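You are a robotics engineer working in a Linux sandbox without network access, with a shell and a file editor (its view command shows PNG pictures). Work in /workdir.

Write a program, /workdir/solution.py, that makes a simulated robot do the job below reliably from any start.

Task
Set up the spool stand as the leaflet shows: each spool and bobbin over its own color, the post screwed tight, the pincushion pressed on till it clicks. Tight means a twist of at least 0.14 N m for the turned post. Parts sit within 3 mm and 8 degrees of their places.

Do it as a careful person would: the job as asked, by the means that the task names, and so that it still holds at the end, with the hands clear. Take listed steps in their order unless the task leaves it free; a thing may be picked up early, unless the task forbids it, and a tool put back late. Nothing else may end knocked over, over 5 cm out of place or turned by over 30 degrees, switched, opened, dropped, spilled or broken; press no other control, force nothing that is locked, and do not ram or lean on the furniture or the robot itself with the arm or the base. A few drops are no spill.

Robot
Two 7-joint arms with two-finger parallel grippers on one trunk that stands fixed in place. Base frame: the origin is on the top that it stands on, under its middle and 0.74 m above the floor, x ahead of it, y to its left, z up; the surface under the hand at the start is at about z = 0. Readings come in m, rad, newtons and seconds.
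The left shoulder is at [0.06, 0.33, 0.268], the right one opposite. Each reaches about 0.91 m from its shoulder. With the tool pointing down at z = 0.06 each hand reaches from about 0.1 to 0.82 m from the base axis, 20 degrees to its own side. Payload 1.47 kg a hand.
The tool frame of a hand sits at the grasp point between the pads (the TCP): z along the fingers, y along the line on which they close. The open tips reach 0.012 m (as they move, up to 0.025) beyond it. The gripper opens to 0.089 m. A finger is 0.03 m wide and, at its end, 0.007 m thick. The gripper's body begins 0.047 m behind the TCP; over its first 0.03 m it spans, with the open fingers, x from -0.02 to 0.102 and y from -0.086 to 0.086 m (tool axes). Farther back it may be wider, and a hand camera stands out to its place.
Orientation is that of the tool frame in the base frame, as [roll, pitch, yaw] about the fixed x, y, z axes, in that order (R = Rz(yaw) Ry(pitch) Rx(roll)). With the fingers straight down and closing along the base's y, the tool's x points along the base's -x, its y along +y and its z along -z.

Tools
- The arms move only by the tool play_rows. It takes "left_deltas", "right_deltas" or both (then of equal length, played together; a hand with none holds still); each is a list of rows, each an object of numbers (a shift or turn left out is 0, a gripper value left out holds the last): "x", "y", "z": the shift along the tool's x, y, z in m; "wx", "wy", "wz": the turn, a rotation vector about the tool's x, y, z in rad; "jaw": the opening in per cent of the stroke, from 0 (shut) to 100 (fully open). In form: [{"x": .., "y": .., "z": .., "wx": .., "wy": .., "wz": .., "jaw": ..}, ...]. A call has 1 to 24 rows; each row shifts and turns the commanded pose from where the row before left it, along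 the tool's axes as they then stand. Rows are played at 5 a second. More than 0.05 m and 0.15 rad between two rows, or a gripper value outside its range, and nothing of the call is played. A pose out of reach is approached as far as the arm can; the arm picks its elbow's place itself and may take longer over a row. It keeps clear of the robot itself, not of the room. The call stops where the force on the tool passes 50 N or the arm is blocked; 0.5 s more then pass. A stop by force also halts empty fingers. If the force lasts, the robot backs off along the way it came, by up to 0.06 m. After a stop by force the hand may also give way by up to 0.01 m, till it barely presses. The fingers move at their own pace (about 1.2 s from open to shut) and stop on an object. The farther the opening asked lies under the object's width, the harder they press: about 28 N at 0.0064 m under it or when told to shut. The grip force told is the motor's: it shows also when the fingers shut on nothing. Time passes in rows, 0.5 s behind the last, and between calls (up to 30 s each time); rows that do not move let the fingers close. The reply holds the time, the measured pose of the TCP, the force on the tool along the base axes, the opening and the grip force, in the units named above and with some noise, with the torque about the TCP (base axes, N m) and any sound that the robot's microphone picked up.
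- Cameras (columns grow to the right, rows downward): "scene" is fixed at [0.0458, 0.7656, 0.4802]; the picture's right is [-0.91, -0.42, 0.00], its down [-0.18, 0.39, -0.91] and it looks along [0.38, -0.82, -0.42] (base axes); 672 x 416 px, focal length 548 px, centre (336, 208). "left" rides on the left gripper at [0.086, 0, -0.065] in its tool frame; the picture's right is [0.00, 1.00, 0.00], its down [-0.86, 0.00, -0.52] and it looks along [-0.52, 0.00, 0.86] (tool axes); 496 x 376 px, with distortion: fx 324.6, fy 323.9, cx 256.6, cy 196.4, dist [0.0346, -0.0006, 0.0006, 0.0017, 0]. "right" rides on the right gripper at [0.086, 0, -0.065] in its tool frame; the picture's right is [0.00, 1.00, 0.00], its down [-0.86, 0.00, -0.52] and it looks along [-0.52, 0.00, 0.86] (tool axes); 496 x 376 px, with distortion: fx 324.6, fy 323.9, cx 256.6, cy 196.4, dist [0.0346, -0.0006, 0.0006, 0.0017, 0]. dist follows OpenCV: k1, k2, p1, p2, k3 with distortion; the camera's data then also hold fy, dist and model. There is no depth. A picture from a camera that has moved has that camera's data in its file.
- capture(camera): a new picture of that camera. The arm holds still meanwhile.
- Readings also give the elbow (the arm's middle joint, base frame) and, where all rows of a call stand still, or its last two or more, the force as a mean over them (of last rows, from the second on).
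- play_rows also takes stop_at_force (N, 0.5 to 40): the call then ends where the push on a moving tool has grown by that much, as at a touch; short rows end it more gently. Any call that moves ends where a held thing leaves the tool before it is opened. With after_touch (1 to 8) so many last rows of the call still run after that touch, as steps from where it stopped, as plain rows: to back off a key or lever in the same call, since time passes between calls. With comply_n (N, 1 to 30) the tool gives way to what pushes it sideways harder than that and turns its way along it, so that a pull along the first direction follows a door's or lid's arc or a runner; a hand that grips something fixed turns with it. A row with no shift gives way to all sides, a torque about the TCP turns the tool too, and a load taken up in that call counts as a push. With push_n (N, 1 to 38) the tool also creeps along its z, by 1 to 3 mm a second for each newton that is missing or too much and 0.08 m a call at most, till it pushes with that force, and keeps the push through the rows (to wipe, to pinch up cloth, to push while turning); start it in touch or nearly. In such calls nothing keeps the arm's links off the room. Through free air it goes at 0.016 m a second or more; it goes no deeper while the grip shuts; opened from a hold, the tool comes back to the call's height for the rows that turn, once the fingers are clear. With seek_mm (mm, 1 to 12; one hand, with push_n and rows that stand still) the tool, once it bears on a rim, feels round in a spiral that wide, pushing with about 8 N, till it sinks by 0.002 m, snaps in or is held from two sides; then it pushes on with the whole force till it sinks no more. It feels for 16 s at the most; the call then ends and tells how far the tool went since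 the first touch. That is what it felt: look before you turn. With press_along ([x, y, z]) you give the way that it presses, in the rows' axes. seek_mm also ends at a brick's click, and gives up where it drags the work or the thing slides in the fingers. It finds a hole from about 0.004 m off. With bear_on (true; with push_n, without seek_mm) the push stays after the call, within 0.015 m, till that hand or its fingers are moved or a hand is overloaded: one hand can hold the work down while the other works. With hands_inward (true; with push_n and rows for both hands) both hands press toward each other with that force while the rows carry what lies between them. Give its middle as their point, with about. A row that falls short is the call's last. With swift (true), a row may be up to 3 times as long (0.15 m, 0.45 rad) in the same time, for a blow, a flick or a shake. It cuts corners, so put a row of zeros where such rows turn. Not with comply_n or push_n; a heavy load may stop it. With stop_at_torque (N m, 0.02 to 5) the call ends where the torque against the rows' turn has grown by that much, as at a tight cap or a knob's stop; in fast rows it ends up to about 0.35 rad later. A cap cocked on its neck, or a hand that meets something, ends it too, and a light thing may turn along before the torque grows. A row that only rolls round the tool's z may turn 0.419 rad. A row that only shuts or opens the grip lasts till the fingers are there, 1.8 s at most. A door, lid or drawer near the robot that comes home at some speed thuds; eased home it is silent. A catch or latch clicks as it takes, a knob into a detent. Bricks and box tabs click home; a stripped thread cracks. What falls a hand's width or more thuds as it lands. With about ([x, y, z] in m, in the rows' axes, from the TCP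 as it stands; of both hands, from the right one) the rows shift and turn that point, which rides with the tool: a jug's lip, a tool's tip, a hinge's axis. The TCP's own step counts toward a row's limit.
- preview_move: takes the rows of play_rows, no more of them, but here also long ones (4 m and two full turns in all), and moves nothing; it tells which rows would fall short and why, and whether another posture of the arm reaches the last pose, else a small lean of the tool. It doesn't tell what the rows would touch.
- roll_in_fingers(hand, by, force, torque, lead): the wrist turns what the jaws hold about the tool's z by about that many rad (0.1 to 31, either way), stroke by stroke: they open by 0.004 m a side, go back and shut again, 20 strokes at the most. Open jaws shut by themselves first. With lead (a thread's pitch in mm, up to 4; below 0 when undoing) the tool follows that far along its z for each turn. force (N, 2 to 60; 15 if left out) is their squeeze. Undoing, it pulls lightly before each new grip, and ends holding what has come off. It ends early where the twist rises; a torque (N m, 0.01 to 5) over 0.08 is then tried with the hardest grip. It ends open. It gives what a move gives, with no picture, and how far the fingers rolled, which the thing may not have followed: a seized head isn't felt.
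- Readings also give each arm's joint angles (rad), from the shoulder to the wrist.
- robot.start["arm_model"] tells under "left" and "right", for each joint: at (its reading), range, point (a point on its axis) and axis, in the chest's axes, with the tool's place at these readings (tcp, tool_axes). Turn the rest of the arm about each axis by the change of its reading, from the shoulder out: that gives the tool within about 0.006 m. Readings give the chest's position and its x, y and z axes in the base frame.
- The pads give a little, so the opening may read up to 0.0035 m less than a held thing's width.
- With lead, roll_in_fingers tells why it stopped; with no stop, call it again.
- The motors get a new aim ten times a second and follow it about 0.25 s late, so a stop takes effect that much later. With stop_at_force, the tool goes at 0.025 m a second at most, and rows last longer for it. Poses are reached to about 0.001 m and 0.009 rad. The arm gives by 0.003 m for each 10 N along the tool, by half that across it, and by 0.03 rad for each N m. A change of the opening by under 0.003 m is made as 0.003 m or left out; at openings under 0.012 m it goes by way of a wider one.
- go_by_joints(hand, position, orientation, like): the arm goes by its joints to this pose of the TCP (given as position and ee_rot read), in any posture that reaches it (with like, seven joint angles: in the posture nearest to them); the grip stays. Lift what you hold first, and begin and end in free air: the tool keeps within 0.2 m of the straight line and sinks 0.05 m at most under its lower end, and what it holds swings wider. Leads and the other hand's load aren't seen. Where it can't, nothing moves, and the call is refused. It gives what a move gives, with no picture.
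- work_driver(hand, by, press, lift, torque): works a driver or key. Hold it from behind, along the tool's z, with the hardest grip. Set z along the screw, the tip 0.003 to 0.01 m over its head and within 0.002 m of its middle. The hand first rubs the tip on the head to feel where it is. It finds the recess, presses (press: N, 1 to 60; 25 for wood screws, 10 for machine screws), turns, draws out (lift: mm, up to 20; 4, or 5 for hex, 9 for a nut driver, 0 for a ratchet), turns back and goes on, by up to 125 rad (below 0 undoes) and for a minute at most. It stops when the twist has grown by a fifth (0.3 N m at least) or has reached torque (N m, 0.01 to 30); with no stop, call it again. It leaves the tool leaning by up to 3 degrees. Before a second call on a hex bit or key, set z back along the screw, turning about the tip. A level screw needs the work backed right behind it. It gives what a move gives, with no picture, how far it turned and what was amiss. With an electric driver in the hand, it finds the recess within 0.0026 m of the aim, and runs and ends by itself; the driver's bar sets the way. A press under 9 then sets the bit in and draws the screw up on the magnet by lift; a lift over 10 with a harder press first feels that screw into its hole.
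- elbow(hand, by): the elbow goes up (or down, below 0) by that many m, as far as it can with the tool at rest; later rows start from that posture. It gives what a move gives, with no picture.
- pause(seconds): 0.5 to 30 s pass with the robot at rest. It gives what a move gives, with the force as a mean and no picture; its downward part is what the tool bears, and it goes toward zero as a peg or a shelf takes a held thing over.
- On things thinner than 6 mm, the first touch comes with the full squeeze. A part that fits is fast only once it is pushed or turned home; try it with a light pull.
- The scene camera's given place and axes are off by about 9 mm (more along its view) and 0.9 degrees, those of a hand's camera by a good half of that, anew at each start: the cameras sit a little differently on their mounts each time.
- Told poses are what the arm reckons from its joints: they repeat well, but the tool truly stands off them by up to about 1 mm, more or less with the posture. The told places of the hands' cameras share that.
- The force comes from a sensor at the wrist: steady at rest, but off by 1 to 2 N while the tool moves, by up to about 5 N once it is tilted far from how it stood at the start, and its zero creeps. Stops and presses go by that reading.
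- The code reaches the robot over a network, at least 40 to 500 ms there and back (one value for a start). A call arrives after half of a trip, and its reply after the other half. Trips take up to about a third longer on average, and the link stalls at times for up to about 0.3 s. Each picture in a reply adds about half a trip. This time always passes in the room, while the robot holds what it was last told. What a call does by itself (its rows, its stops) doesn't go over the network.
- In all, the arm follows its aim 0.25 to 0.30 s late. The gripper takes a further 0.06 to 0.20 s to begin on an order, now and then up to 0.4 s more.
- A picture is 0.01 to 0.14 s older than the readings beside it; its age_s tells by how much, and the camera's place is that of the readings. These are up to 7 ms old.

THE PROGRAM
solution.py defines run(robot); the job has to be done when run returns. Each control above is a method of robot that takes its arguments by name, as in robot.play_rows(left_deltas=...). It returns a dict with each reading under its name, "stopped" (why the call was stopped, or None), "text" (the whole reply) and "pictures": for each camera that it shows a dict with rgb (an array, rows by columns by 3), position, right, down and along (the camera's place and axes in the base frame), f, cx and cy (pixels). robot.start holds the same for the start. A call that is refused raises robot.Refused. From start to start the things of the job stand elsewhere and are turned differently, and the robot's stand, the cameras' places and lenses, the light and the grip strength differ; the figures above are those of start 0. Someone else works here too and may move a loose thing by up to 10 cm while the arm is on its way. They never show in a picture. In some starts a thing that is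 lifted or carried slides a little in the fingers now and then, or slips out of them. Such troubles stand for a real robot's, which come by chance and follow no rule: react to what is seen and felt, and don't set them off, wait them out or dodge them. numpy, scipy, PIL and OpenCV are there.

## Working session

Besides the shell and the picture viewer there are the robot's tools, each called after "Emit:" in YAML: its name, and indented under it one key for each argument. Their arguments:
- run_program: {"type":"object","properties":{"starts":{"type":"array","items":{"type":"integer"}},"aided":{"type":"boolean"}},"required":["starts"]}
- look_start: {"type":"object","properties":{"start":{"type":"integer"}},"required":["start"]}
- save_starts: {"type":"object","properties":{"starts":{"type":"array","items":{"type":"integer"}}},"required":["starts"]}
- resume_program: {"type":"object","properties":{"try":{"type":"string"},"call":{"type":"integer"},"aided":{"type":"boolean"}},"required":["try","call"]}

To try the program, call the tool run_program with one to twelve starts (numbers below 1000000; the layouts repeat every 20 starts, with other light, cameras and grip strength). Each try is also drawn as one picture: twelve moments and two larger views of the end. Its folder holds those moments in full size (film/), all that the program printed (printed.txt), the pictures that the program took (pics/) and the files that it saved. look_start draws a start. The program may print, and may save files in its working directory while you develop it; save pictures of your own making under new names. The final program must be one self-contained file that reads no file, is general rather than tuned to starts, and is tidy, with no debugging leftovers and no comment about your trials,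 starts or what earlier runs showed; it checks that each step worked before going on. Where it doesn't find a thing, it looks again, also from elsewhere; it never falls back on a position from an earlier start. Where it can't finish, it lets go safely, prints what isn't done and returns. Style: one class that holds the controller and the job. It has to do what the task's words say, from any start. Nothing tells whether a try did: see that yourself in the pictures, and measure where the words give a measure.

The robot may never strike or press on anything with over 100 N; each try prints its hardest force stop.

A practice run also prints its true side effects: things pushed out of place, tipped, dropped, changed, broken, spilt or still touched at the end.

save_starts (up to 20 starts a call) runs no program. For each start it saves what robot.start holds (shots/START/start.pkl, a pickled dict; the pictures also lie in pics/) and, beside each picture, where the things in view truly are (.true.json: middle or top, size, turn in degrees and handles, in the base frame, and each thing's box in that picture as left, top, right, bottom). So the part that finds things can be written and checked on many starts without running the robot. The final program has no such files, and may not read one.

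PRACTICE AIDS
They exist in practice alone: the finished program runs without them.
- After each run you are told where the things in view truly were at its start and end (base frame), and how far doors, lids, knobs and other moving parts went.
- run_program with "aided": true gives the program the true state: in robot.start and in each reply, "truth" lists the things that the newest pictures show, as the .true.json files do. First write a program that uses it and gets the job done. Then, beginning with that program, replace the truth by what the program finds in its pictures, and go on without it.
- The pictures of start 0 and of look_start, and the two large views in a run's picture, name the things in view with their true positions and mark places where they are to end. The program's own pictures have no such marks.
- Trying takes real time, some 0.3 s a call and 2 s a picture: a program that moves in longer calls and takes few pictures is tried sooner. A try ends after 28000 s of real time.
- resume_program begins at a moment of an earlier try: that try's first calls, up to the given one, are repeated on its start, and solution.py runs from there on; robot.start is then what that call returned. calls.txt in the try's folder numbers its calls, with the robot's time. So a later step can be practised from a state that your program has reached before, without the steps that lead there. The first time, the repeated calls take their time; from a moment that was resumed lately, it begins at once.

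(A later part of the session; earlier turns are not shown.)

```bash
cd /workdir && sed -n 1,400p src/4_job.py
```

```text
class NoWay(RuntimeError):
    """An arm can't get to a pose."""


class SpoolStand:
    """The controller of the two arms, what it knows of the table, and the job."""

    def __init__(self, robot):
        self.robot, self.state = robot, robot.start
        self.troubles = (RuntimeError, robot.Refused)
        self.arms = {hand: make_arm(robot.start, hand) for hand in HANDS}
        self.aims = {hand: self.pose(hand) for hand in HANDS}
        self.cameras = {hand: make_camera(robot.start["pictures"][hand], *self.pose(hand)) for hand in HANDS}
        self.parking, self.parked, self.clicked, self.attempt = {}, set(), False, None
        self.base, self.leaflet, self.boards, self.load = None, None, [], None
        kinds = [("post", "brown"), *product(("spool", "bobbin"), COLOURS), ("cushion", "red")]
        self.parts = [Record(kind=kind, colour=colour, at=None, axis=UP, last_seen=None, fast=False, done=False,
                             name={"post": "post", "cushion": "pincushion"}.get(kind, f"{colour} {kind}"))
                      for kind, colour in kinds]

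    # ---- The job

    def run(self):
        try:
            self.survey()
            for _ in range(2):
                for part in self.parts:
                    below = self.part_below(part)
                    if not part.done and (below is None or below.done):
                        self.install(part)
                self.inspect()
                if all(part.done for part in self.parts):
                    break
        except self.troubles as trouble:
            print(f"Stopping: {trouble}")
        finally:
            self.withdraw()
            undone = [part.name for part in self.parts if not part.done]
            print(f"Not done: {', '.join(undone)}." if undone else "The spool stand is set up.")

    def part_below(self, part):
        name = {"bobbin": f"{part.colour} spool", "cushion": "post"}.get(part.kind)
        return next((other for other in self.parts if other.name == name), None)

    def install(self, part):
        """Bring one part to its seat, turning it upright on the way and starting anew after a mishap."""
        for _ in range(TRIES):
            self.attempt = None
            try:
                self.move_once(part)
            except self.troubles as trouble:
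                print(f"The {part.name}: {trouble}")
                self.recover()
            if part.done:
                print(f"The {part.name} is in place.")
                return

    def move_once(self, part):
        """Pick a part up and bring it as near to its end as one grasp can."""
        views = self.locate(part)
        started = self.is_started(part)
        part.fast = part.fast and started
        if started and (part.fast or part.kind in ("spool", "bobbin")):
            part.done = True
            return
        plan = self.plan(part, (None,) if started else (None, *KINDS[part.kind].rests))
        if plan is None:
            part = self.neighbour(part)
            views = self.locate(part)
            plan = self.plan(part, KINDS[part.kind].rests)
        if plan is None:
            raise RuntimeError("no free grasp was found")
        self.grip(plan.hand, part, plan.grasp, views)
        if started and plan.placing.goal.on_stand:
            self.fasten(plan.hand, part)
            return
        self.glide(plan.hand, self.aims[plan.hand][0] + HOVER * UP)
        (self.mount if plan.placing.goal.on_stand else self.set_down)(plan.hand, part, plan.placing)

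    def neighbour(self, part):
        """The loose part that most likely blocks the way to this one."""
        gaps = [(distance(part_solid(part, 0.0), surface(other)).min(), k) for k, other in enumerate(self.parts)
                if other is not part and other.at is not None and not other.done]
        if not gaps or min(gaps)[0] > 0.04:
            raise RuntimeError("no free grasp was found")
        return self.parts[min(gaps)[1]]

    def grip(self, hand, part, grasp, views):
        """Hover over a part, make sure that it is still there, go down and grip it."""
        self.park(self.other(hand))
        self.attempt = hand, grasp
        self.travel(hand, grasp.at + HOVER * UP, grasp.axes, grasp.joints, grasp.opening)
        view = self.look(hand)
        self.review([view], part)
        views, highest = self.only(part, views + [view]), self.highest_at(part, part.at)
        fit = settle(part, views, fit_outline(part, views, part, resting(part, highest)), highest)
        if (not shows(part, views[-1]) and fit.matched[-1] < 0.38 or has_shifted(part, views[-1])
                or np.linalg.norm(fit.at - part.at) > 0.004):
            raise RuntimeError("it isn't seen where it was")
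        part.at, part.axis = fit.at, fit.axis * np.sign(fit.axis @ part.axis)
        at, axes = tool_poses(grasp.hold.at, grasp.hold.axis, part.at, grasp.side * part.axis,
                              grasp.axes @ across(grasp.hold.axis))
        if column_room(hand_balls(grasp.opening), at[None], axes[None], HOVER, self.solids(hand, part))[0] < -0.002:
            raise RuntimeError("something is in the way of the fingers")
        self.glide(hand, at + (HOVER - 0.01) * UP, axes)
        if self.descend(hand, at, 4.0) > 0.0025:
            raise RuntimeError("the fingers met something")
        self.set_jaws(hand, 0.0)
        if not -0.0045 < self.opening(hand) - held_width(part.kind, grasp.hold.axis) < 0.003:
            self.set_jaws(hand, grasp.opening)
            raise RuntimeError("the fingers didn't shut on it")
        now, axes = self.pose(hand)
        self.load = Record(hand=hand, part=part, at=(part.at - now) @ axes * [1, 0, 1], axis=grasp.hold.axis)
        part.last_seen, part.at = part.at, None

    def carry(self, hand, placing):
        """Bring the held part over a goal, and see how it sits in the fingers. Gives the view from there."""
        self.attempt = hand, placing
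        self.travel(hand, placing.at + (placing.goal.rise - placing.drop) * UP, placing.axes, placing.joints)
        return self.check_hold(hand)

    def set_down(self, hand, part, placing):
        """Lower the held part onto a free spot till it touches, and let go."""
        self.carry(hand, placing)
        at, _ = self.line_up(hand, part, placing.goal.at, placing)
        if self.descend(hand, at - 0.005 * UP * (placing.drop == 0), 2.5) > 0.012:
            raise RuntimeError("it touched down too soon")
        self.release(hand)
        self.arms[hand].spent.append(placing)

    def mount(self, hand, part, placing):
        """Bring the held part over its pin, the stud or the tenon, put it on, and check it."""
        view = self.carry(hand, placing)
        for _ in range(3):
            if self.check_base(view):
                at, axes = self.line_up(hand, part, self.seat(part), placing)
                if self.thread_on(hand, part, at, placing.drop):
                    return self.fasten(hand, part)
                self.glide(hand, at + (placing.goal.rise - placing.drop) * UP, axes)
                view = self.check_hold(hand)
                continue
            self.find_base(hand)
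            placing = best_placing(self.arms[hand], part, self.load, self.goals(hand, part, None), self.solids(hand))
            if placing is None:
                break
            view = self.carry(hand, placing)
        raise RuntimeError("it didn't go on")

    def line_up(self, hand, part, goal, placing):
        """Hover so that the part, as it now sits in the fingers, is straight over a goal. Gives the end pose."""
        at, axes = tool_poses(self.load.at, self.load.axis, goal + placing.drop * UP, placing.way,
                              placing.axes @ across(self.load.axis))
        balls = hand_balls(self.opening(hand) + 0.006)
        for extra in [drop for drop in KINDS[part.kind].drops if drop + placing.drop <= KINDS[part.kind].drops[-1]]:
            if column_room(balls, at[None] + extra * UP, axes[None], placing.goal.rise, self.solids(hand))[0] > -0.002:
                placing.drop += extra
                self.glide(hand, at + (placing.goal.rise - placing.drop + extra) * UP, axes)
                return at + extra * UP, axes
        raise RuntimeError("it has slid too far in the fingers")

    def thread_on(self, hand, part, at, drop):
        """Lower the held part over its pin, feeling for the hole if it lands on the tip. Tells whether it went on."""
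        def height():
            return self.pose(hand)[0][2] - at[2]

        def is_past_tip():
            return height() < max(KINDS[part.kind].engaged - drop, 0.003)

        end = at - 0.008 * UP * (drop == 0)
        self.descend(hand, end, 3.0)
        for options in ({}, {"seek_mm": 4}, {"seek_mm": 7}):
            if not is_past_tip():
                self.push(hand, 5, rows=3 if options else 6, **options)
        if is_past_tip() and part.kind in ("spool", "bobbin") and height() > 0.003:
            self.descend(hand, np.append(self.aims[hand][0][:2], end[2]), 8.0)
        met_nothing = height() < -0.007
        return is_past_tip() and not met_nothing

    def fasten(self, hand, part):
        """Screw or press home a part that has been put on, let go of it, and see that it sits."""
        self.clicked = False
        if part.kind == "post":
            self.screw_tight(hand, part)
        if part.kind == "cushion":
            self.press_on(hand)
        self.release(hand)
        part.fast = part.kind != "cushion" or self.clicked
        self.confirm(hand, part)
        if not part.fast:
            self.press_from_above(hand, part)
            part.fast = self.clicked
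            self.confirm(hand, part)
        if not part.fast:
            raise RuntimeError("it didn't click")
        part.done = True

    def screw_tight(self, hand, part):
        """Turn the post down its thread till the twist has risen, and try that twist by a last small turn."""
        self.push(hand, 5, rows=5)
        (now, axes), hold = self.pose(hand), self.load
        self.load, part.at, part.axis = None, self.seat(part), UP
        if abs(hold.at[0]) > 0.001 or angle_between(axes[:, 2], -UP) > 0.025:
            self.set_jaws(hand, 2 * KINDS["post"].radius + 0.008)
            self.glide(hand, np.append((now + axes @ hold.at)[:2], now[2]), pointing_down(np.arctan2(axes[1, 0], axes[0, 0])))
        for _ in range(4):
            self.act(hand, self.robot.roll_in_fingers(hand=hand, by=25, force=20, torque=TRIED_TWIST, lead=1.0))
            if "twist" in (self.state["stopped"] or "") and self.holds_twist(hand):
                return
        raise RuntimeError("it didn't get tight")

    def holds_twist(self, hand):
        """Whether the post stands up to more than the twist that counts as tight."""
        self.set_jaws(hand, 0.0)
        before = self.twist(hand)
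        for step in [0.02] * 6 + [0.05] * 10:
            at, axes = self.aims[hand]
            self.glide(hand, at, axes @ turn(step * UP))
            twist = self.twist(hand) - before
            if twist > TIGHT_TWIST + 0.03:
                break
        self.set_jaws(hand, 2 * KINDS["post"].radius + 0.012)
        return twist > TIGHT_TWIST + 0.01

    def twist(self, hand):
        self.state = self.robot.pause(seconds=1.0)
        return self.state[f"{hand}_torque"][2]

    def press_on(self, hand):
        """Press straight down, harder and harder, till the pincushion clicks."""
        for force in (24, 31, 38):
            if not self.clicked:
                self.push(hand, force, rows=8)

    def press_from_above(self, hand, part):
        """Press the pincushion with the shut fingertips, in case it slid in the grip before it could click."""
        yaws, top = np.arange(12) * np.pi / 6, self.seat(part) + (KINDS[part.kind].half + tip_reach(0.0)) * UP
        if not self.go_to_best(hand, np.tile(top + 0.04 * UP, (12, 1)), np.array([pointing_down(yaw) for yaw in yaws]), 0 * yaws):
            raise RuntimeError("it can't be reached from above")
        self.set_jaws(hand, 0.0)
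        self.descend(hand, top, 3.0)
        self.press_on(hand)
        self.glide(hand, top + HOVER * UP)

    def release(self, hand):
        """Open the jaws as far as there is room, and lift the hand off."""
        at, axes = self.pose(hand)
        if self.load:
            part, width = self.load.part, self.opening(hand)
            things = self.solids(hand)
            wide = next((width + spare for spare in (0.024, 0.014)
                         if column_room(hand_balls(width + spare), at[None] + 0.002 * UP, axes[None], HOVER, things)[0] > 0),
                        width + 0.008)
            part.at, part.axis, self.load = at + axes @ self.load.at, axes @ self.load.axis, None
            self.set_jaws(hand, wide)
        self.glide(hand, self.aims[hand][0] + 0.015 * UP, step=0.005)
        self.glide(hand, self.aims[hand][0] + (HOVER - 0.015) * UP)

    def confirm(self, hand, part):
        """See whether a part sits on its seat, from where the hand is and, in doubt, from two more sides."""
        views = []
        for _ in range(3):
            views.append(self.look_at([hand], self.seat(part), views, elevation=0.85)
                         if views else self.look(hand))
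            self.check_base(views[-1])
            if self.sits(part, views):
                part.at, part.axis = self.seat(part), UP
                return
        raise RuntimeError("it isn't on its seat")

    def sits(self, part, views):
        """Whether these views show a part on its seat. A single one tells its height only roughly."""
        seat = Record(at=self.seat(part), axis=UP)
        fit = fit_outline(part, self.only(part, views), seat,
                          lambda at, axis: np.append((at - seat.at)[:2] / 0.0002, axis[:2] / 0.005))
        off = fit.at - seat.at
        return (fit.merit > 0.35 and fit.share > 0 and np.linalg.norm(off[:2]) < 0.003
                and -0.006 < off[2] < (0.003 if len(views) > 1 else 0.0045))

    def inspect(self):
        """Look the whole stand over from three sides."""
        hands, views = self.hands_for(self.base.at), []
        for _ in range(3):
            views.append(self.look_at(hands, self.base.at + 0.07 * UP, views, 0.26, 0.8))
            self.check_base(views[-1])
        for part in self.parts:
            part.done = part.done and self.sits(part, views)

    def recover(self):
        """After a mishap: note the pose that failed, and put down what is still held."""
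        if self.attempt:
            self.arms[self.attempt[0]].spent.append(self.attempt[1])
        if self.load:
            hand, part = self.load.hand, self.load.part
            try:
                self.glide(hand, self.aims[hand][0] + 0.03 * UP)
                placings = (best_placing(self.arms[hand], part, self.load, self.goals(hand, part, rest), self.solids(hand))
                            for rest in KINDS[part.kind].rests)
                placing = next((placing for placing in placings if placing), None)
                if placing is None:
                    raise RuntimeError("there is no good way to put it down")
                self.set_down(hand, part, placing)
            except self.troubles as trouble:
                print(f"The {part.name}: {trouble}")
                if self.load:
                    self.descend(hand, self.aims[hand][0] * [1, 1, 0], 3.0)
                    self.release(hand)

    def withdraw(self):
        """Let go of everything and bring both hands clear of the work."""
        for step in (self.recover, *(lambda hand=hand: self.park(hand) for hand in HANDS)):
            try:
                step()
            except self.troubles as trouble:
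                print(f"While withdrawing: {trouble}")

    # ---- Planning

    def seat(self, part):
        return seat_on(self.base, part)

    def is_started(self, part):
        """Whether a part has been put on its pin, the stud or the tenon."""
        off, upright = part.at - self.seat(part), abs(part.axis[2]) if KINDS[part.kind].reversible else part.axis[2]
        return np.linalg.norm(off[:2]) < 0.004 and abs(off[2]) < min(KINDS[part.kind].engaged, 0.007) and upright > 0.98

    def goals(self, hand, part, rest):
        """A part's seat if `rest` is None, else free spots for it to rest on at that tilt in degrees."""
        shape = KINDS[part.kind]
        if rest is None:
            tip = {"post": STUD_TOP, "cushion": KINDS["post"].seat + KINDS["post"].half}.get(part.kind, PIN_TOP)
            return [Record(at=self.seat(part), tilt=0.0, rise=tip + 0.02 - shape.seat + shape.half, on_stand=True)]
        tilt, foot = np.radians(rest), max(shape.radius, shape.half) if rest else shape.r[2] + 0.003
        return [Record(at=spot + hang(part.kind, [0, 0, np.cos(tilt)]) * UP, tilt=tilt, rise=0.05, on_stand=False)
                for spot in self.free_spots(hand, part, foot)]

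    def free_spots(self, hand, part, foot):
        """A few level spots with room all round, near the part and the base."""
        spots = grid_points(np.arange(0.2, 0.5, 0.012), np.arange(-0.42, 0.42, 0.012), (0.0,))
        level = np.ones(len(spots), bool)
        for board in self.boards:
            off_edge = distance(solid(board.at, (*np.divide(board.size, 2), 1.0), turn(board.yaw * UP)), spots)
            level &= np.abs(off_edge) > foot + 0.008
            spots[off_edge < 0, 2] = BOARD_TOP
        loose = [thing for thing in self.solids(hand, part) if thing.margin > FLOOR_ROOM]
        room = np.min([distance(thing, spots + 0.025 * UP) for thing in loose]
                      + [np.linalg.norm(spots - self.base.at, axis=1) - BASE_RADIUS], axis=0) - foot
        from_shoulder = np.linalg.norm((spots - self.arms[hand].points[0])[:, :2], axis=1)
        here = part.last_seen if part.at is None else part.at
        cost = (np.linalg.norm(spots - here, axis=1) + 0.5 * np.linalg.norm(spots - self.base.at, axis=1)
                + 5 * np.maximum(0.06 - room, 0) + 4 * np.maximum(0.3 - from_shoulder, 0)
                + 2 * np.maximum(0.13 - distance(self.leaflet_solid(), spots), 0))
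        cost[~level | (room < 0.025)] = np.inf
        chosen = []
        while len(chosen) < 4 and np.isfinite(cost.min()):
            chosen.append(spots[cost.argmin()])
            cost[np.linalg.norm(spots - chosen[-1], axis=1) < 0.06] = np.inf
        return chosen

    def plan(self, part, rests):
        """The best hand, grasp and placing for one of these ends, counting what is left to do there; or None."""
        tilt = np.degrees(angle_between(part.axis, UP))
        tilt = min(tilt, 180 - tilt) if KINDS[part.kind].reversible else tilt
        plans = []
        for rest in rests:
            left = 0.0 if rest is None else 2.0 + 3.0 * (rest > 45) + 8.0 * (tilt - rest * (rest > 45) < 20)
            for hand in HANDS:
                if all(plan.cost > left for plan in plans):
                    plans += self.plans_for(hand, part, self.goals(hand, part, rest), left + 0.4 * (hand in self.parked))
        return min(plans, key=lambda plan: plan.cost, default=None)

    def plans_for(self, hand, part, goals, cost):
        """This hand's good grasps, each with its placing at one of these goals and its cost on top of `cost`."""
        arm, things, placings, plans = self.arms[hand], self.solids(hand, part), {}, []
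        straight = bool(goals) and goals[0].on_stand and part.kind in ("post", "cushion")
        if not goals or straight and part.axis[2] < 0.98:
            return []
        choices = [rate_holds(part, goals[0].tilt, straight)]
        if KINDS[part.kind].reversible and goals[0].tilt > 1.5 and abs(part.axis[2]) < 0.5:
            choices.append(end_holds(part))
        for holds, (spare, risk) in product(choices, ((0.013, 0.0), (0.007, 0.8))):
            if any(plan.cost < cost + risk + 1.5 for plan in plans):
                continue
            placings.clear()
            for grasp in grasp_options(arm, part, holds, spare, things):
                key = (*grasp.hold.at, *grasp.hold.axis)
                if key not in placings and len(placings) < (6 if any(placings.values()) else 25):
                    placings[key] = best_placing(arm, part, grasp.hold, goals, things)
                if placings.get(key):
                    plans.append(Record(hand=hand, grasp=grasp, placing=placings[key],
                                        cost=cost + risk + grasp.cost + placings[key].cost))
        return plans

    def leaflet_solid(self):
        axes = leaflet_axes(self.leaflet)
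        half = np.array([0.1, LEAFLET_WIDTH / 2, LEAFLET_LENGTH / 2])
        return solid(self.leaflet.at + axes @ (half * [1, 0, 1]), half, axes, 0.008)

    def solids(self, hand, but=None):
        """All that this hand has to keep clear of where it works, the other arm being parked."""
        other = self.other(hand)
```

```bash
cd /workdir && sed -n 400,770p src/4_job.py
```

```text
        other = self.other(hand)
        return self.surroundings(but) + arm_solids(self.arms[other], self.parking.get(other, self.joints(other)), 0.03)

    def surroundings(self, but=None):
        """The room and the things on the table, as solids. What isn't known yet is taken to fill the table."""
        things = [solid((0, 0, -1), (2, 2, 1), margin=FLOOR_ROOM), *ROOM_AND_MAST]
        if self.base is None or self.leaflet is None:
            return things + [solid((0.5, 0, 0), (0.35, 0.6, 0.13), margin=FLOOR_ROOM)]
        things.append(self.leaflet_solid())
        things += [solid(board.at, (*np.divide(board.size, 2) + 0.001, BOARD_TOP), turn(board.yaw * UP), FLOOR_ROOM)
                   for board in self.boards]
        things.append(solid(self.base.at, (BASE_RADIUS + 0.001, PAD_TOP), margin=FLOOR_ROOM))
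        things.append(solid(self.base.at, (0.003, STUD_TOP), margin=0.002))
        things += [solid(pad * [1, 1, 0], (0.0022, PIN_TOP), margin=0.003) for pad in pad_places(self.base)]
        return things + [part_solid(part, FLOOR_ROOM if part.done and part.kind == "spool" else 0.002)
                         for part in self.parts if part is not but and part.at is not None]

    def highest_at(self, part, place):
        """How high the underside of a part may lie at this place."""
        if np.linalg.norm((place - self.base.at)[:2]) > BASE_RADIUS + 0.01:
            return BOARD_TOP
        return KINDS[part.kind].seat - KINDS[part.kind].half + 0.012

    def hands_for(self, place):
        """Both hands, first the one on this place's side of the base."""
        return HANDS if place[1] > self.base.at[1] else HANDS[::-1]

    @staticmethod
    def other(hand):
        return HANDS[1 - HANDS.index(hand)]

    # ---- Seeing

    def survey(self):
        """Look the table over with both hands, calibrate their cameras on the base, and find all things."""
        views = {}
        for hand, side in zip(HANDS, (1, -1)):
            self.park(self.other(hand))
            pictures = []
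            for x, y, yaw, elevation in ((0.28, 0.16, 90, 60), (0.39, 0.14, 180, 56), (0.29, 0.33, 270, 62)):
                yaws = side * np.radians(yaw + np.array([0, -15, 15, -30, 30, -50, 50]))
                self.go_to_view(hand, np.array([x, side * y - 0.03, 0]), 0.41, yaws, np.full(7, np.radians(elevation)),
                                np.arange(7.0))
                pictures.append(self.robot.capture(camera=hand)["pictures"][hand])
            self.cameras[hand].white = white_of(pictures)
            views[hand] = [make_view(picture, self.cameras[hand], self.opening(hand)) for picture in pictures]
        everything = views["left"] + views["right"]
        self.boards, self.leaflet = find_furniture(everything)
        self.base = self.likeliest_base(everything)
        if self.base is None:
            self.find_base("right")
        for hand in reversed(HANDS):
            self.calibrate(hand, views[hand])
        self.boards, self.leaflet = find_furniture(everything)
        sightings = filter(None, (self.likeliest_base([view]) for view in everything))
        pads = [pad for base in sightings for pad in pad_rims(base, 0.001)]
        everything = [without(view, pads) for view in everything]
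        for part in sorted(self.parts, key=lambda part: -KINDS[part.kind].radius * KINDS[part.kind].half):
            self.search(part, everything)

    def likeliest_base(self, views):
        seen = [base for base in (spot_base(without(view, [leaflet_face(self.leaflet)])) for view in views) if base]
        return max(seen, key=lambda base: sum(np.linalg.norm(base.at - other.at) < 0.03 for other in seen), default=None)

    def find_base(self, hand):
        """Look for the base from farther off: round its last place, then across the table."""
        places = [np.array([0.32, y, 0.0]) for y in (-0.05, 0.15, -0.25)]
        views = []
        for place in ([] if self.base is None else [self.base.at] * 2) + places:
            with suppress(NoWay):
                views = [self.look_at([hand], place, views, 0.33, 1.1)]
                if self.base is None:
                    self.base = self.likeliest_base(views)
                    if self.base:
                        return
                elif self.track_base(views[0], Record(**{**vars(self.base), "at": place}), 0.14).sure:
                    return
        raise RuntimeError("the base wasn't found")

    def check_base(self, view):
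        """Update the base's place from a view. Tells False if the view shows that it is no longer there."""
        fit = self.track_base(view, self.base, 0.0)
        if fit.seen > 0.15 and fit.matched < 0.75:
            fit = self.track_base(view, self.base, 0.015, fit.matched)
        return fit.seen < 0.2 or fit.matched > 0.4

    def track_base(self, view, guess, spread, to_beat=0.0):
        """Fit the base to a view, within `spread` of a guess, and take its place over if the fit is sure."""
        seated = [part for part in self.parts if part.done]
        loose = [surface(part) for part in self.parts if part.at is not None and not part.done]
        view = without(view, loose + self.held_outline())
        if spread:
            guess = match_base(without(view, [leaflet_face(self.leaflet)]), guess, seated, spread)
        for _ in range(2):
            guess = fit_base(without(view, [surface(part, seat_on(guess, part), UP) for part in seated]), guess)
        guess.sure = guess.seen > 0.18 and guess.matched > max(0.55, to_beat)
        if guess.sure:
            self.base = guess
            for part in seated:
                part.at = self.seat(part)
        guess.matched = max(guess.matched, to_beat)
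        return guess

    def calibrate(self, hand, far_views):
        """Find how this hand's camera truly sits, from views of the base all over its picture."""
        camera, views = self.cameras[hand], []
        shots = ((0.2, 1.1, (0.06, -0.02)), (0.22, 0.8, (-0.07, -0.02)), (0.17, 1.4, (0, -0.01)),
                 (0.24, 1.0, (0.09, -0.05)), (0.2, 1.2, (-0.06, -0.02)))
        for _ in range(2):
            for reach, elevation, aside in shots:
                views.append(self.look_at([hand], self.base.at + PAD_TOP * UP, views[-4:], reach, elevation, aside))
                self.base = self.likeliest_base(views[-1:]) or self.base
            self.base, good = calibrate(far_views + views, camera)
            for view in far_views + views:
                place_view(view, camera)
            if good:
                return
        raise RuntimeError(f"the {hand} camera couldn't be calibrated")

    def held_outline(self):
        if not self.load:
            return []
        at, axes = self.pose(self.load.hand)
        return [surface(self.load.part, at + axes @ self.load.at, axes @ self.load.axis)]

    def only(self, part, views):
        """These views with all else hidden that could be taken for this part or could cover it."""
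        things = [(surface(other), other.colour) for other in self.parts if other is not part and other.at is not None]
        things += [(pad, colour) for pad, colour in zip(pad_rims(self.base, 0.001), COLOURS)]
        if part.at is None:
            hidden = [points for points, _ in things] + [leaflet_face(self.leaflet)] + self.held_outline()
            return [without(view, hidden) for view in views]
        alike = [points for points, colour in things if colour == part.colour] + [leaflet_face(self.leaflet)]
        return [without(without(view, alike, [surface(part)]),
                        [points for points, _ in things if in_front(points, part, view)] + self.held_outline())
                for view in views]

    def search(self, part, views):
        """Look for a part anywhere in these views."""
        part.at = None
        fit = search_part(part, self.only(part, views), lambda place: self.highest_at(part, place))
        if fit and fit.merit > 0.4:
            part.at, part.axis, part.last_seen = fit.at, fit.axis, fit.at

    def review(self, views, but):
        """Notice in these views whether any other loose part has been moved, and where to."""
        for part in self.parts:
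            if part is not but and not part.done and part.at is not None:
                if not all(shows(part, view) for view in self.only(part, views)):
                    self.search(part, views)

    def locate(self, part):
        """Measure a part closely, searching the table outward from where it was if it isn't there. Gives the views."""
        start = (self.base.at if part.last_seen is None else part.last_seen) * [1, 1, 0]
        places = sorted([start, *grid_points((0.15, 0.33, 0.5), (-0.42, -0.15, 0.12, 0.38), (0.0,))],
                        key=lambda place: np.linalg.norm(place - start))
        for place in [None, *places]:
            with suppress(NoWay):
                if place is not None:
                    self.look_round(place, part)
                for _ in range(2):
                    views = None if part.at is None else self.measure(part)
                    if views:
                        return views
            part.at = None
        raise RuntimeError("it wasn't found")

    def look_round(self, place, part):
        """Search the table round a place for a part, from two sides."""
        views = []
        for _ in range(2):
            views.append(self.look_at(self.hands_for(place), place, views, 0.34, 1.0))
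        self.review(views, part)
        self.search(part, views)

    def measure(self, part):
        """Take close views of a part and fit its pose to them. Gives the views, or None if it isn't there."""
        hands, views = self.hands_for(part.at), []
        for count in (2, 3):
            while len(views) < count:
                views.append(self.look_at(hands, part.at, views, part=part))
            if not self.check_base(views[-1]) and not self.check_base(views[-2]):
                self.find_base(hands[0])
            self.review(views, part)
            fit = measure_part(part, self.only(part, views), part.at, self.highest_at(part, part.at))
            if fit.merit > 0.45 and fit.share > 0.1 and np.sum((fit.seen > 0.4) & (fit.matched > 0.35)) >= 2:
                part.at, part.axis, part.last_seen = fit.at, fit.axis, fit.at
                return views
            if fit.share < 0.1:
                break
        self.search(part, views[-2:])
        return None

    def check_hold(self, hand):
        """Look where the held part now sits between the pads. Gives that view."""
        view = self.look(hand)
        if not is_end_hold(self.load.axis):
            fit = fit_held(self.load.part, view, self.load)
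            if fit.merit > 0.2:
                self.load.at, self.load.axis = fit.at, fit.axis
            else:
                self.set_jaws(hand, 0.0)
        return view

    def look(self, hand):
        picture = self.robot.capture(camera=hand)["pictures"][hand]
        return make_view(picture, self.cameras[hand], self.opening(hand))

    def look_at(self, hands, target, earlier, reach=0.19, elevation=0.95, aside=(0, 0), part=None):
        """View a place with the first of these hands that can, from an easy side unlike those of earlier views."""
        yaws, elevations = grid_points(np.arange(24) * np.pi / 12, elevation + np.array([0, 0.2, 0.45]), (0,)).T[:2]
        cost = 3 * (elevations - elevation)
        for view in earlier:
            cost += 3 * np.maximum(1.6 - np.abs(np.angle(np.exp(1j * (yaws - view.yaw)))), 0) ** 2
        if part:
            ways = np.cos(elevations)[:, None] * heading(yaws) + np.sin(elevations)[:, None] * UP
            sight = np.pad(target + ways[:, None] * np.arange(0.02, 0.15, 0.01)[:, None], ((0, 0), (0, 0), (0, 1)))
            others = [part_solid(other, 0.0) for other in self.parts if other is not part and other.at is not None]
            cost += 150 * (0.03 - clearance(others, sight))
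        for hand in hands:
            if self.go_to_view(hand, target, reach, yaws, elevations, cost, aside):
                return self.look(hand)
        raise NoWay("no place to look from can be reached")

    def go_to_view(self, hand, target, reach, yaws, elevations, cost, aside=(0, 0)):
        """Go to the best of these viewpoints, farther off if need be. Tells whether one would do."""
        self.park(self.other(hand))
        return any(self.go_to_best(hand, *viewpoints(self.cameras[hand], target, reach + farther, yaws, elevations, aside), cost)
                   for farther in (0.0, 0.05, 0.11))

    # ---- Moving

    def pose(self, hand):
        return (np.array(self.state[f"{hand}_position"]),
                Rotation.from_euler("xyz", self.state[f"{hand}_ee_rot"]).as_matrix())

    def joints(self, hand):
        return np.array(self.state[f"{hand}_joint angles"])

    def opening(self, hand):
        return self.state[f"{hand}_grip_width"]

    def balls(self, hand, opening=None):
        """The hand and what it holds, at the present opening and at the given one."""
        balls = [hand_balls(width) for width in {self.opening(hand), opening} - {None}]
        if self.load and self.load.hand == hand:
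            balls.append(held_balls(self.load.part, self.load))
        return np.vstack(balls)

    def travel_solids(self, hand):
        """The surroundings, the other arm as it stands, and a slab as high as a loose part that may have been moved."""
        other = self.other(hand)
        return self.surroundings() + arm_solids(self.arms[other], self.joints(other), 0.0) + [solid((0, 0, 0), (2, 2, 0.055))]

    def park(self, hand):
        if hand not in self.parked:
            yaws = np.arange(12) * np.pi / 6
            places = np.tile([0.33, 0.46 if hand == "left" else -0.5, 0.36], (len(yaws), 1))
            if not self.go_to_best(hand, places, np.array([pointing_down(yaw) for yaw in yaws]), 0 * yaws):
                raise RuntimeError(f"the {hand} arm can't be put out of the way")
            self.parking[hand] = self.joints(hand)
            self.parked.add(hand)

    def go_to_best(self, hand, places, axes, cost):
        """Go, with open jaws unless they hold something, to the best of these poses. Tells whether one would do."""
        opening = None if self.load and self.load.hand == hand else STROKE
        joints, effort = postures(self.arms[hand], places, axes, self.balls(hand, opening), self.travel_solids(hand),
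                                  TRAVEL_ROOM)
        cost = cost + effort + 0.15 * np.abs(joints - self.joints(hand)).max(axis=1)
        for best in np.argsort(cost)[:min(3, np.isfinite(cost).sum())]:
            try:
                self.travel(hand, places[best], axes[best], joints[best], opening)
                return True
            except NoWay:
                continue
        return False

    def travel(self, hand, at, axes, joints, opening=None):
        """Go to a pose in this posture: up, across by the joints, and down again as far as needed."""
        way = find_way(self.arms[hand], self.joints(hand), joints, self.balls(hand, opening), self.travel_solids(hand))
        if way is None:
            raise NoWay("there is no free way for the arm")
        self.parked.discard(hand)
        lift, stations = way
        if lift:
            self.glide(hand, self.aims[hand][0] + lift * UP)
        if opening and abs(opening - self.opening(hand)) > 0.002:
            self.set_jaws(hand, opening)
        for posture in stations:
            self.swing(hand, posture)
        if np.linalg.norm(self.aims[hand][0] - at) > 0.002:
            self.glide(hand, at, axes)

    def swing(self, hand, posture):
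        """Turn all joints evenly to a posture. Where the robot won't, lead the tool along the same way."""
        start = self.joints(hand)
        steps = np.linspace(0, 1, 2 + int(np.abs(posture - start).sum() / 0.08))[1:, None]
        places, frames, _, _ = forward(self.arms[hand], start + steps * (posture - start))
        try:
            self.act(hand, self.robot.go_by_joints(hand=hand, position=places[-1].tolist(), like=posture.tolist(),
                                                   orientation=Rotation.from_matrix(frames[-1]).as_euler("xyz").tolist()))
        except self.robot.Refused:
            return self.follow(hand, places, frames)
        if self.state["stopped"]:
            raise RuntimeError(f"the arm was stopped on its way: {self.state['stopped']}")
        self.aims[hand] = places[-1], frames[-1]

    def glide(self, hand, at, axes=None, step=0.02, **options):
        """Move the tool in a straight line."""
        start, start_axes = self.aims[hand]
        twist = np.zeros(3) if axes is None else Rotation.from_matrix(start_axes.T @ axes).as_rotvec()
        count = int(max(1, np.ceil(np.linalg.norm(at - start) / step), np.ceil(np.linalg.norm(twist) / 0.08)))
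        steps = np.arange(1, count + 1)[:, None] / count
        self.follow(hand, start + steps * (at - start), start_axes @ turn(steps * twist), **options)

    def follow(self, hand, places, frames, **options):
        """Move the tool through these poses, one to a row. With options, a stop ends the move; else it is a mishap."""
        poses = [self.aims[hand], *zip(places, frames)]
        rows = [dict(zip(("x", "y", "z", "wx", "wy", "wz"),
                         np.append((end - at) @ axes, Rotation.from_matrix(axes.T @ end_axes).as_rotvec()).tolist()))
                for (at, axes), (end, end_axes) in zip(poses, poses[1:])]
        for first in range(0, len(rows), 24):
            self.play(hand, rows[first:first + 24], **options)
            if self.state["stopped"] and options:
                return
            if self.state["stopped"]:
                raise RuntimeError(f"the arm was stopped: {self.state['stopped']}")
            if "out of reach" in self.state["text"]:
                raise NoWay("the arm fell short")
        if np.linalg.norm(self.pose(hand)[0] - places[-1]) < 0.002:
            self.aims[hand] = poses[-1]

    def push(self, hand, force, rows, **options):
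        """Press straight down with this force for so many rows, then take back what the arm gave under it."""
        down = -self.aims[hand][1][2]
        self.play(hand, [{}] * rows, push_n=force, press_along=down.tolist(), **options)
        if not self.state["stopped"]:
            ease = GIVE_PER_NEWTON * np.clip(self.state[f"{hand}_contact_force"][2], 0, force + 3)
            self.play(hand, [dict(zip("xyz", (-ease * down).tolist()))])

    def descend(self, hand, at, force):
        """Go gently to a place below, till something is touched. Gives the height that is left."""
        axes = self.aims[hand][1]
        for _ in range(3):
            before = self.pose(hand)[0][2]
            self.glide(hand, at, axes, step=0.002, stop_at_force=force)
            left = self.pose(hand)[0][2] - at[2]
            if not self.state["stopped"] or left < 0.005 or before - self.pose(hand)[0][2] < 0.003:
                break
        return left

    def set_jaws(self, hand, opening):
        aim = self.aims[hand]
        self.play(hand, [{"jaw": float(np.clip(100 * opening / STROKE, 0, 100))}])
        self.aims[hand] = self.aims[hand] if self.state["stopped"] else aim

    def play(self, hand, rows, **options):
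        self.act(hand, self.robot.play_rows(**{f"{hand}_deltas": rows}, **options))

    def act(self, hand, reply):
        """Take in the reply to a move, and make sure that what was held is still there."""
        self.state = reply
        self.aims[hand] = self.pose(hand)
        self.clicked = self.clicked or "snap" in reply["text"] or "click" in reply["text"]
        if self.load and self.opening(self.load.hand) < 0.006:
            self.load.part.last_seen, self.load = self.pose(self.load.hand)[0] * [1, 1, 0], None
            raise RuntimeError("it has slipped out of the fingers")


def run(robot):
    SpoolStand(robot).run()
```

```bash
cd /workdir && sed -n 1,300p src/2_vision.py
```

```text
def white_of(pictures):
    """A camera's colour cast, from the brightest pale pixels of its pictures."""
    pixels = np.concatenate([picture["rgb"][::3, ::3].reshape(-1, 3) for picture in pictures]).astype(float)
    pixels = pixels[pixels.max(axis=1) < 252]
    palest = np.median(pixels[pixels.min(axis=1) >= np.quantile(pixels.min(axis=1), 0.92)], axis=0)
    return palest / palest.mean()


def make_camera(picture, at, axes):
    """A hand camera's told mount in the tool frame, from a picture taken at this tool pose."""
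    return Record(told_at=(picture["position"] - at) @ axes, told_axes=axes.T @ told_axes(picture),
                  error=np.zeros(6), white=np.ones(3))


def shades_of(tone):
    """How much each pixel looks like each finish, from 0 to 1."""
    def over(value, width=0.05):
        return np.clip(0.5 + value / (2 * width), 0, 1)

    light = tone.mean(axis=-1) - np.quantile(tone.mean(axis=-1), 0.7)
    warm, sunny = tone[..., 0] - tone[..., 1], tone[..., 1] - tone[..., 2]
    yellow = over(sunny - 1.7 * np.maximum(warm, 0.1) - 0.115) * over(warm + 0.1)
    red = over(warm - 0.25, 0.08) * over(0.42 * warm - sunny) * over(warm - sunny + 0.22 * light - 0.1, 0.06)
    brown = over(warm - 0.1) * (1 - red) * over(1.3 * warm - sunny) * over(-light - 0.65, 0.15)
    grey = over(0.14 - np.hypot(warm, sunny - 0.02), 0.04)
    return {"red": red, "yellow": yellow, "brown": brown,
            "blue": over(-warm - sunny - 0.18, 0.06) * over(-sunny - 0.07),
            "green": over(-warm - 0.12) * over(sunny - 0.12),
            "wood": (1 - grey) * over(warm) * over(sunny - 0.8 * warm) * (1 - yellow) * (1 - brown),
            "white": grey * over(light + 0.6, 0.15), "hole": np.full_like(warm, 0.5),
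            "black": over(-light - 0.45, 0.15) * over(0.3 - np.hypot(warm, sunny))}


def make_view(picture, camera, opening):
    """A hand camera's picture, freed of distortion and colour cast."""
    lens = np.array([[picture["f"], 0, picture["cx"]], [0, picture.get("fy", picture["f"]), picture["cy"]], [0, 0, 1]])
    height, width = picture["rgb"].shape[:2]
    bend = np.asarray(picture.get("dist", np.zeros(5)), float)
    columns, rows = cv2.initUndistortRectifyMap(lens, bend, None, lens, (width, height), cv2.CV_32FC1)
    rgb = cv2.remap((picture["rgb"] / camera.white).astype(np.float32), columns, rows, cv2.INTER_CUBIC,
                    borderMode=cv2.BORDER_REPLICATE)
    rgb = np.maximum(cv2.GaussianBlur(rgb, (0, 0), 0.7), 0)
    axes = told_axes(picture) @ camera.told_axes.T
    view = Record(lens=lens, rgb=rgb, shade=shades_of(np.log(rgb + 8)), opening=opening, tool_axes=axes,
                  contrast=2 * rgb - 1.4 * rgb.mean(axis=-1, keepdims=True),
                  tool_at=picture["position"] - axes @ camera.told_at,
                  framed=(columns > 2) & (columns < width - 3) & (rows > 2) & (rows < height - 3))
    place_view(view, camera)
    return view


def told_axes(picture):
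    return Rotation.from_matrix(np.column_stack([picture[key] for key in ("right", "down", "along")])).as_matrix()


def camera_pose(view, camera, error):
    """Where a view was taken from, if the camera sits off its told mount by `error`."""
    return (view.tool_at + view.tool_axes @ (camera.told_at + error[:3]),
            view.tool_axes @ turn(error[3:]) @ camera.told_axes)


def place_view(view, camera):
    """Give a view the camera's calibrated pose, and blank out the fingers."""
    view.at, view.axes = camera_pose(view, camera, camera.error)
    view.yaw = np.arctan2(-view.axes[1, 2], -view.axes[0, 2])
    view.clear = view.framed.astype(np.float32)
    fingers = [view.tool_at + finger_corners(view.opening, side) @ view.tool_axes.T for side in (-1, 1)]
    view.clear = without(view, fingers).clear


def without(view, things, spared=()):
    """A view with these things hidden, save where spared ones are. Each is given as points that its outline encloses."""
    hidden = np.zeros_like(view.clear)
    for value, group in ((1.0, things), (0.0, spared)):
        for points in group:
            points = points[(points - view.at) @ view.axes[:, 2] > 0.01]
            if len(points) >= 3:
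                outline = cv2.convexHull(np.clip(project(view, points), -4000, 4000).astype(np.int32))
                cv2.fillConvexPoly(hidden, outline, value)
                cv2.polylines(hidden, [outline], True, value, 4 if value else 10)
    return Record(**{**vars(view), "clear": view.clear * (1 - hidden)})


def project(view, points, pose=None):
    at, axes = pose or (view.at, view.axes)
    seen = (points - at) @ (axes @ view.lens.T)
    return seen[..., :2] / np.maximum(seen[..., 2:], 1e-3)


def rays(view, pixels):
    return np.concatenate([pixels, np.ones_like(pixels[..., :1])], axis=-1) @ (view.axes @ np.linalg.inv(view.lens)).T


def on_level(view, pixels, height):
    """Where the lines of sight through these pixels meet a level plane."""
    way = rays(view, np.asarray(pixels, float))
    return view.at + way * ((height - view.at[2]) / np.minimum(way[..., 2], -0.05))[..., None]


def sample(image, pixels):
    """An image's values at rows of pixel places; 0 outside of it."""
    return cv2.remap(image, pixels.astype(np.float32), None, cv2.INTER_LINEAR)


def blobs(view, colour, height):
    """The patches of a colour, each with its pixel, its place at that height and its true area."""
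    mask = (view.shade[colour] * view.clear > 0.5).astype(np.uint8)
    mask = cv2.morphologyEx(mask, cv2.MORPH_OPEN, np.ones((3, 3), np.uint8))
    mask = cv2.morphologyEx(mask, cv2.MORPH_CLOSE, cv2.getStructuringElement(cv2.MORPH_ELLIPSE, (7, 7)))
    _, _, stats, middles = cv2.connectedComponentsWithStats(mask)
    found = []
    for size, pixel in zip(stats[1:, cv2.CC_STAT_AREA], middles[1:]):
        at = on_level(view, pixel, height)
        found.append(Record(pixel=pixel, at=at, area=size * ((at - view.at) @ view.axes[:, 2] / view.lens[0, 0]) ** 2))
    return found


def edge_offsets(image, pixels, normals, reach):
    """How far along each normal the strongest near edge lies, and how strong it is."""
    steps = np.arange(-reach - 1, reach + 1.01, 0.25)
    profile = sample(image, pixels[:, None] + normals[:, None] * steps[:, None])
    drop, steps = profile[:, :-8] - profile[:, 8:], steps[4:-4]
    drop = np.linalg.norm(drop, axis=-1) if drop.ndim == 3 else drop
    peak = np.argmax(drop * (1 - 0.5 * (steps / reach) ** 2), axis=1)
    strength = drop[np.arange(len(peak)), peak]
    weight = np.maximum(drop - 0.7 * strength[:, None], 0) * (np.abs(steps - steps[peak, None]) < 1.3)
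    summit = strength >= np.maximum(*(drop[np.arange(len(peak)), np.clip(peak + k, 0, len(steps) - 1)] for k in (-3, 3)))
    inside = (peak > 0) & (peak < len(steps) - 1) & (summit | (reach > 4))
    return weight @ steps / (weight.sum(axis=1) + 1e-9), np.maximum(strength, 0) * inside


def pad_places(base):
    """The middles of the base's pads, in the order of COLOURS."""
    angles = base.yaw + base.order * np.arange(3) * 2 * np.pi / 3
    return base.at + PAD_RING * heading(angles) + PAD_TOP * UP


def seat_on(base, part):
    """Where a part's middle is on the finished stand."""
    on_pin = part.kind in ("spool", "bobbin")
    foot = pad_places(base)[COLOURS.index(part.colour)] - PAD_TOP * UP if on_pin else base.at
    return foot + KINDS[part.kind].seat * UP


def spot_base(view):
    """The base as one view shows it: three pads of the right size and spacing on a black disc."""
    def is_pad(blob):
        return 0.45 < blob.area / (np.pi * PAD_RADIUS ** 2) < 1.7

    best = None
    for pads in product(*(filter(is_pad, blobs(view, colour, PAD_TOP)) for colour in COLOURS)):
        places = np.array([pad.at for pad in pads])
        spokes = places - places.mean(axis=0)
        if np.abs(np.linalg.norm(spokes, axis=1) - PAD_RING).max() > 0.008:
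            continue
        order = np.sign(np.cross(spokes[0], spokes[1])[2])
        yaw = np.angle(np.sum((spokes[:, 0] + 1j * spokes[:, 1]) * np.exp(-2j * np.pi / 3 * order * np.arange(3))))
        between = places.mean(axis=0) - spokes * np.linspace(0.3, 1.35, 8)[:, None, None]
        pixels = project(view, between)
        plain = 1 - np.mean(sum(sample(view.shade[finish], pixels) for finish in ("wood", *COLOURS)))
        if plain > 0.6 and (best is None or plain > best.plain):
            best = Record(at=places.mean(axis=0) * [1, 1, 0], yaw=yaw, order=order, plain=plain,
                          pixels=np.array([pad.pixel for pad in pads]))
    return best


def pad_rims(base, swell=0.0):
    ring = (PAD_RADIUS + swell) * heading(np.linspace(0, 2 * np.pi, 48, endpoint=False))
    return pad_places(base)[:, None] + ring


def measure_rims(view, pixels, reach):
    """The pads' edges near their expected pixels: where they are, their normals and their weights."""
    red, green, blue = np.moveaxis(view.rgb, -1, 0)
    tangents = np.roll(pixels, -1, axis=1) - np.roll(pixels, 1, axis=1)
    normals = unit(tangents[..., ::-1] * [1, -1])
    normals *= np.sign(np.sum(normals * (pixels - pixels.mean(axis=1, keepdims=True)), axis=-1, keepdims=True))
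    offsets, strength = np.moveaxis([edge_offsets(contrast, *rim, reach) for contrast, *rim in
                                     zip((red - green, (red + green) / 2 - blue, blue - red), pixels, normals)], 1, 0)
    usual = np.maximum(np.quantile(strength, 0.75, axis=1, keepdims=True), 6.0)
    return pixels + normals * offsets[..., None], normals, (strength > 0.5 * usual) * sample(view.clear, pixels)


def moved_base(base, x, y, round_it, z=0.0):
    return Record(at=base.at + [x, y, z], yaw=base.yaw + round_it / PAD_RING, order=base.order)


def fit_base(view, base):
    """The base as its pads' edges show it in one view, with the shares of them `seen` and `matched`."""
    def pixels(x):
        return project(view, pad_rims(moved_base(base, *x), EDGE_SWELL))

    def misses(x):
        return np.sum((pixels(x) - edge) * normal, axis=-1)

    x = np.zeros(4)
    for reach in (7, 3, 2):
        edge, normal, weight = measure_rims(view, pixels(x), reach)
        x = least_squares(lambda x: np.append(misses(x) * weight, (x + [0, 0, 0, base.at[2]]) * [300, 300, 300, 1500]),
                          x, loss="cauchy", f_scale=reach / 3, x_scale=1e-3).x
    seen = sample(view.clear, pixels(x))
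    found = moved_base(base, *x)
    found.seen, found.matched = seen.mean(), np.sum(weight * (np.abs(misses(x)) < 1)) / (seen.sum() + 1)
    return found


def calibrate(views, camera):
    """Find how a camera truly sits, from its views of the base. Gives the base, and whether the fit is good."""
    spotted = [(view, seen) for view, seen in ((view, spot_base(view)) for view in views) if seen]
    if not spotted:
        raise RuntimeError("the base isn't in view")
    base = spotted[-1][1]
    spotted = [(view, seen) for view, seen in spotted if np.linalg.norm(seen.at - base.at) < 0.03]
    spread = np.array([0.007] * 3 + [0.012] * 3)

    def middle_misfit(x):
        return np.concatenate([(project(view, pad_places(moved_base(base, *x[6:9])), camera_pose(view, camera, x[:6]))
                                - seen.pixels).ravel() for view, seen in spotted] + [x[:6] / spread])

    def rim_pixels(view, x):
        return project(view, pad_rims(moved_base(base, *x[6:9]), x[9]), camera_pose(view, camera, x[:6]))

    def rim_misfit(x):
        return np.concatenate([(np.sum((rim_pixels(view, x) - edge) * normal, axis=-1) * weight)[weight > 0]
                               for (view, _), (edge, normal, weight) in zip(spotted, rims)] + [x[:6] / spread])

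    x = least_squares(middle_misfit, np.zeros(10), loss="soft_l1", x_scale=1e-3).x
    for reach in (6, 3, 2):
        rims = [measure_rims(view, rim_pixels(view, x), reach) for view, _ in spotted]
        fit = least_squares(rim_misfit, x, loss="cauchy", f_scale=reach / 3, x_scale=1e-3)
        x = fit.x
    camera.error = x[:6]
    return moved_base(base, *x[6:9]), len(spotted) >= 4 and np.median(np.abs(fit.fun)) < 0.5


def paleness_map(views, height):
    """The table from above in 2 mm cells: up to 1 where it is white at this height, down to -1 where wood."""
    grid = np.stack([*np.meshgrid(np.arange(0, 0.8, 0.002), np.arange(-0.7, 0.7, 0.002), indexing="ij"),
                     np.full((400, 700), height)], axis=-1)
    total, weight = np.zeros((2, 400, 700), np.float32)
    for view in views:
        pixels = project(view, grid)
        total += sample((view.shade["white"] - view.shade["wood"]) * view.clear, pixels)
        weight += sample(view.clear, pixels)
    return Record(grid=grid, pale=total / np.maximum(weight, 1))


def find_sheet(chart, size, yaws, open_behind=False):
    """The white rectangle of this size with wood round it, taken out of the chart once found."""
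    def template(x, y):
        outside = np.maximum(np.abs(x) - size[0] / 2, np.abs(y) - size[1] / 2)
        border = (outside > 0) & (outside < 0.012) & ~(open_behind & (x > 0.03 - size[0] / 2))
        return (outside <= 0) * np.where(outside > -0.012, 1.0, 0.25) - border

    def local(points, yaw):
        return points @ heading(yaw), points @ heading(yaw + np.pi / 2)

    def match(yaw, pale, cells):
        reach = int((np.hypot(*size) / 2 + 0.015) / 0.002 / cells)
        window = np.moveaxis(np.mgrid[-reach:reach + 1, -reach:reach + 1, 0:1][..., 0], 0, -1) * 0.002 * cells
        kernel = template(*local(window, yaw)).astype(np.float32)
        places = chart.grid[::cells, ::cells]
        score = cv2.filter2D(pale, -1, kernel, borderType=cv2.BORDER_CONSTANT) / np.abs(kernel).sum()
        score -= 2 * np.maximum(places[..., 0] - 0.6, 0)
        return score.max(), yaw, places[np.unravel_index(score.argmax(), score.shape)]

    rough = max((match(yaw, cv2.blur(chart.pale, (3, 3))[::3, ::3], 3) for yaw in yaws), key=lambda found: found[0])
    score, yaw, at = max((match(rough[1] + step, chart.pale, 1) for step in np.linspace(-0.06, 0.06, 9)),
                         key=lambda found: found[0])
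    x, y = local(chart.grid - at, yaw)
    chart.pale[(np.abs(x) < size[0] / 2 + 0.01) & (np.abs(y) < size[1] / 2 + 0.01)] = 0
    return Record(at=at * [1, 1, 0], yaw=yaw, size=size, score=score)


def surface(part, at=None, axis=None):
    """Points on a part's surface."""
    at, axis = (part.at, part.axis) if at is None else (at, axis)
    return at + KINDS[part.kind].coarse.edges @ frame_about(axis).T


def in_front(points, part, view):
    """Whether the thing with these points may cover a part in a view, as it isn't behind it."""
    thing_depth, part_depth = (np.median(np.linalg.norm(a - view.at, axis=1)) for a in (points, surface(part)))
    return thing_depth < part_depth + 0.004


def likeness(part, views, places, axes):
    """For each pose of a part: how much of its colour the views show there, and how much they should."""
    shape = KINDS[part.kind].coarse
    frames = frame_about(axes).swapaxes(1, 2)
    points, areas = places[:, None] + shape.faces @ frames, shape.area @ frames
    size = np.linalg.norm(shape.area, axis=1)
    shown, due = np.zeros((2, len(places)))
    for view in views:
        facing = np.sum(areas * unit(view.at - points), axis=-1)
        pixels = project(view, points)
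        weight = facing * np.clip((facing / size - 0.22) / 0.3, 0, 1) * sample(view.clear, pixels)
        for finish in set(shape.finish) - {"hole"}:
            faces = shape.finish == finish
            match = 2 * sample(view.shade[part.colour if finish == "own" else finish], pixels[:, faces]) - 1
```

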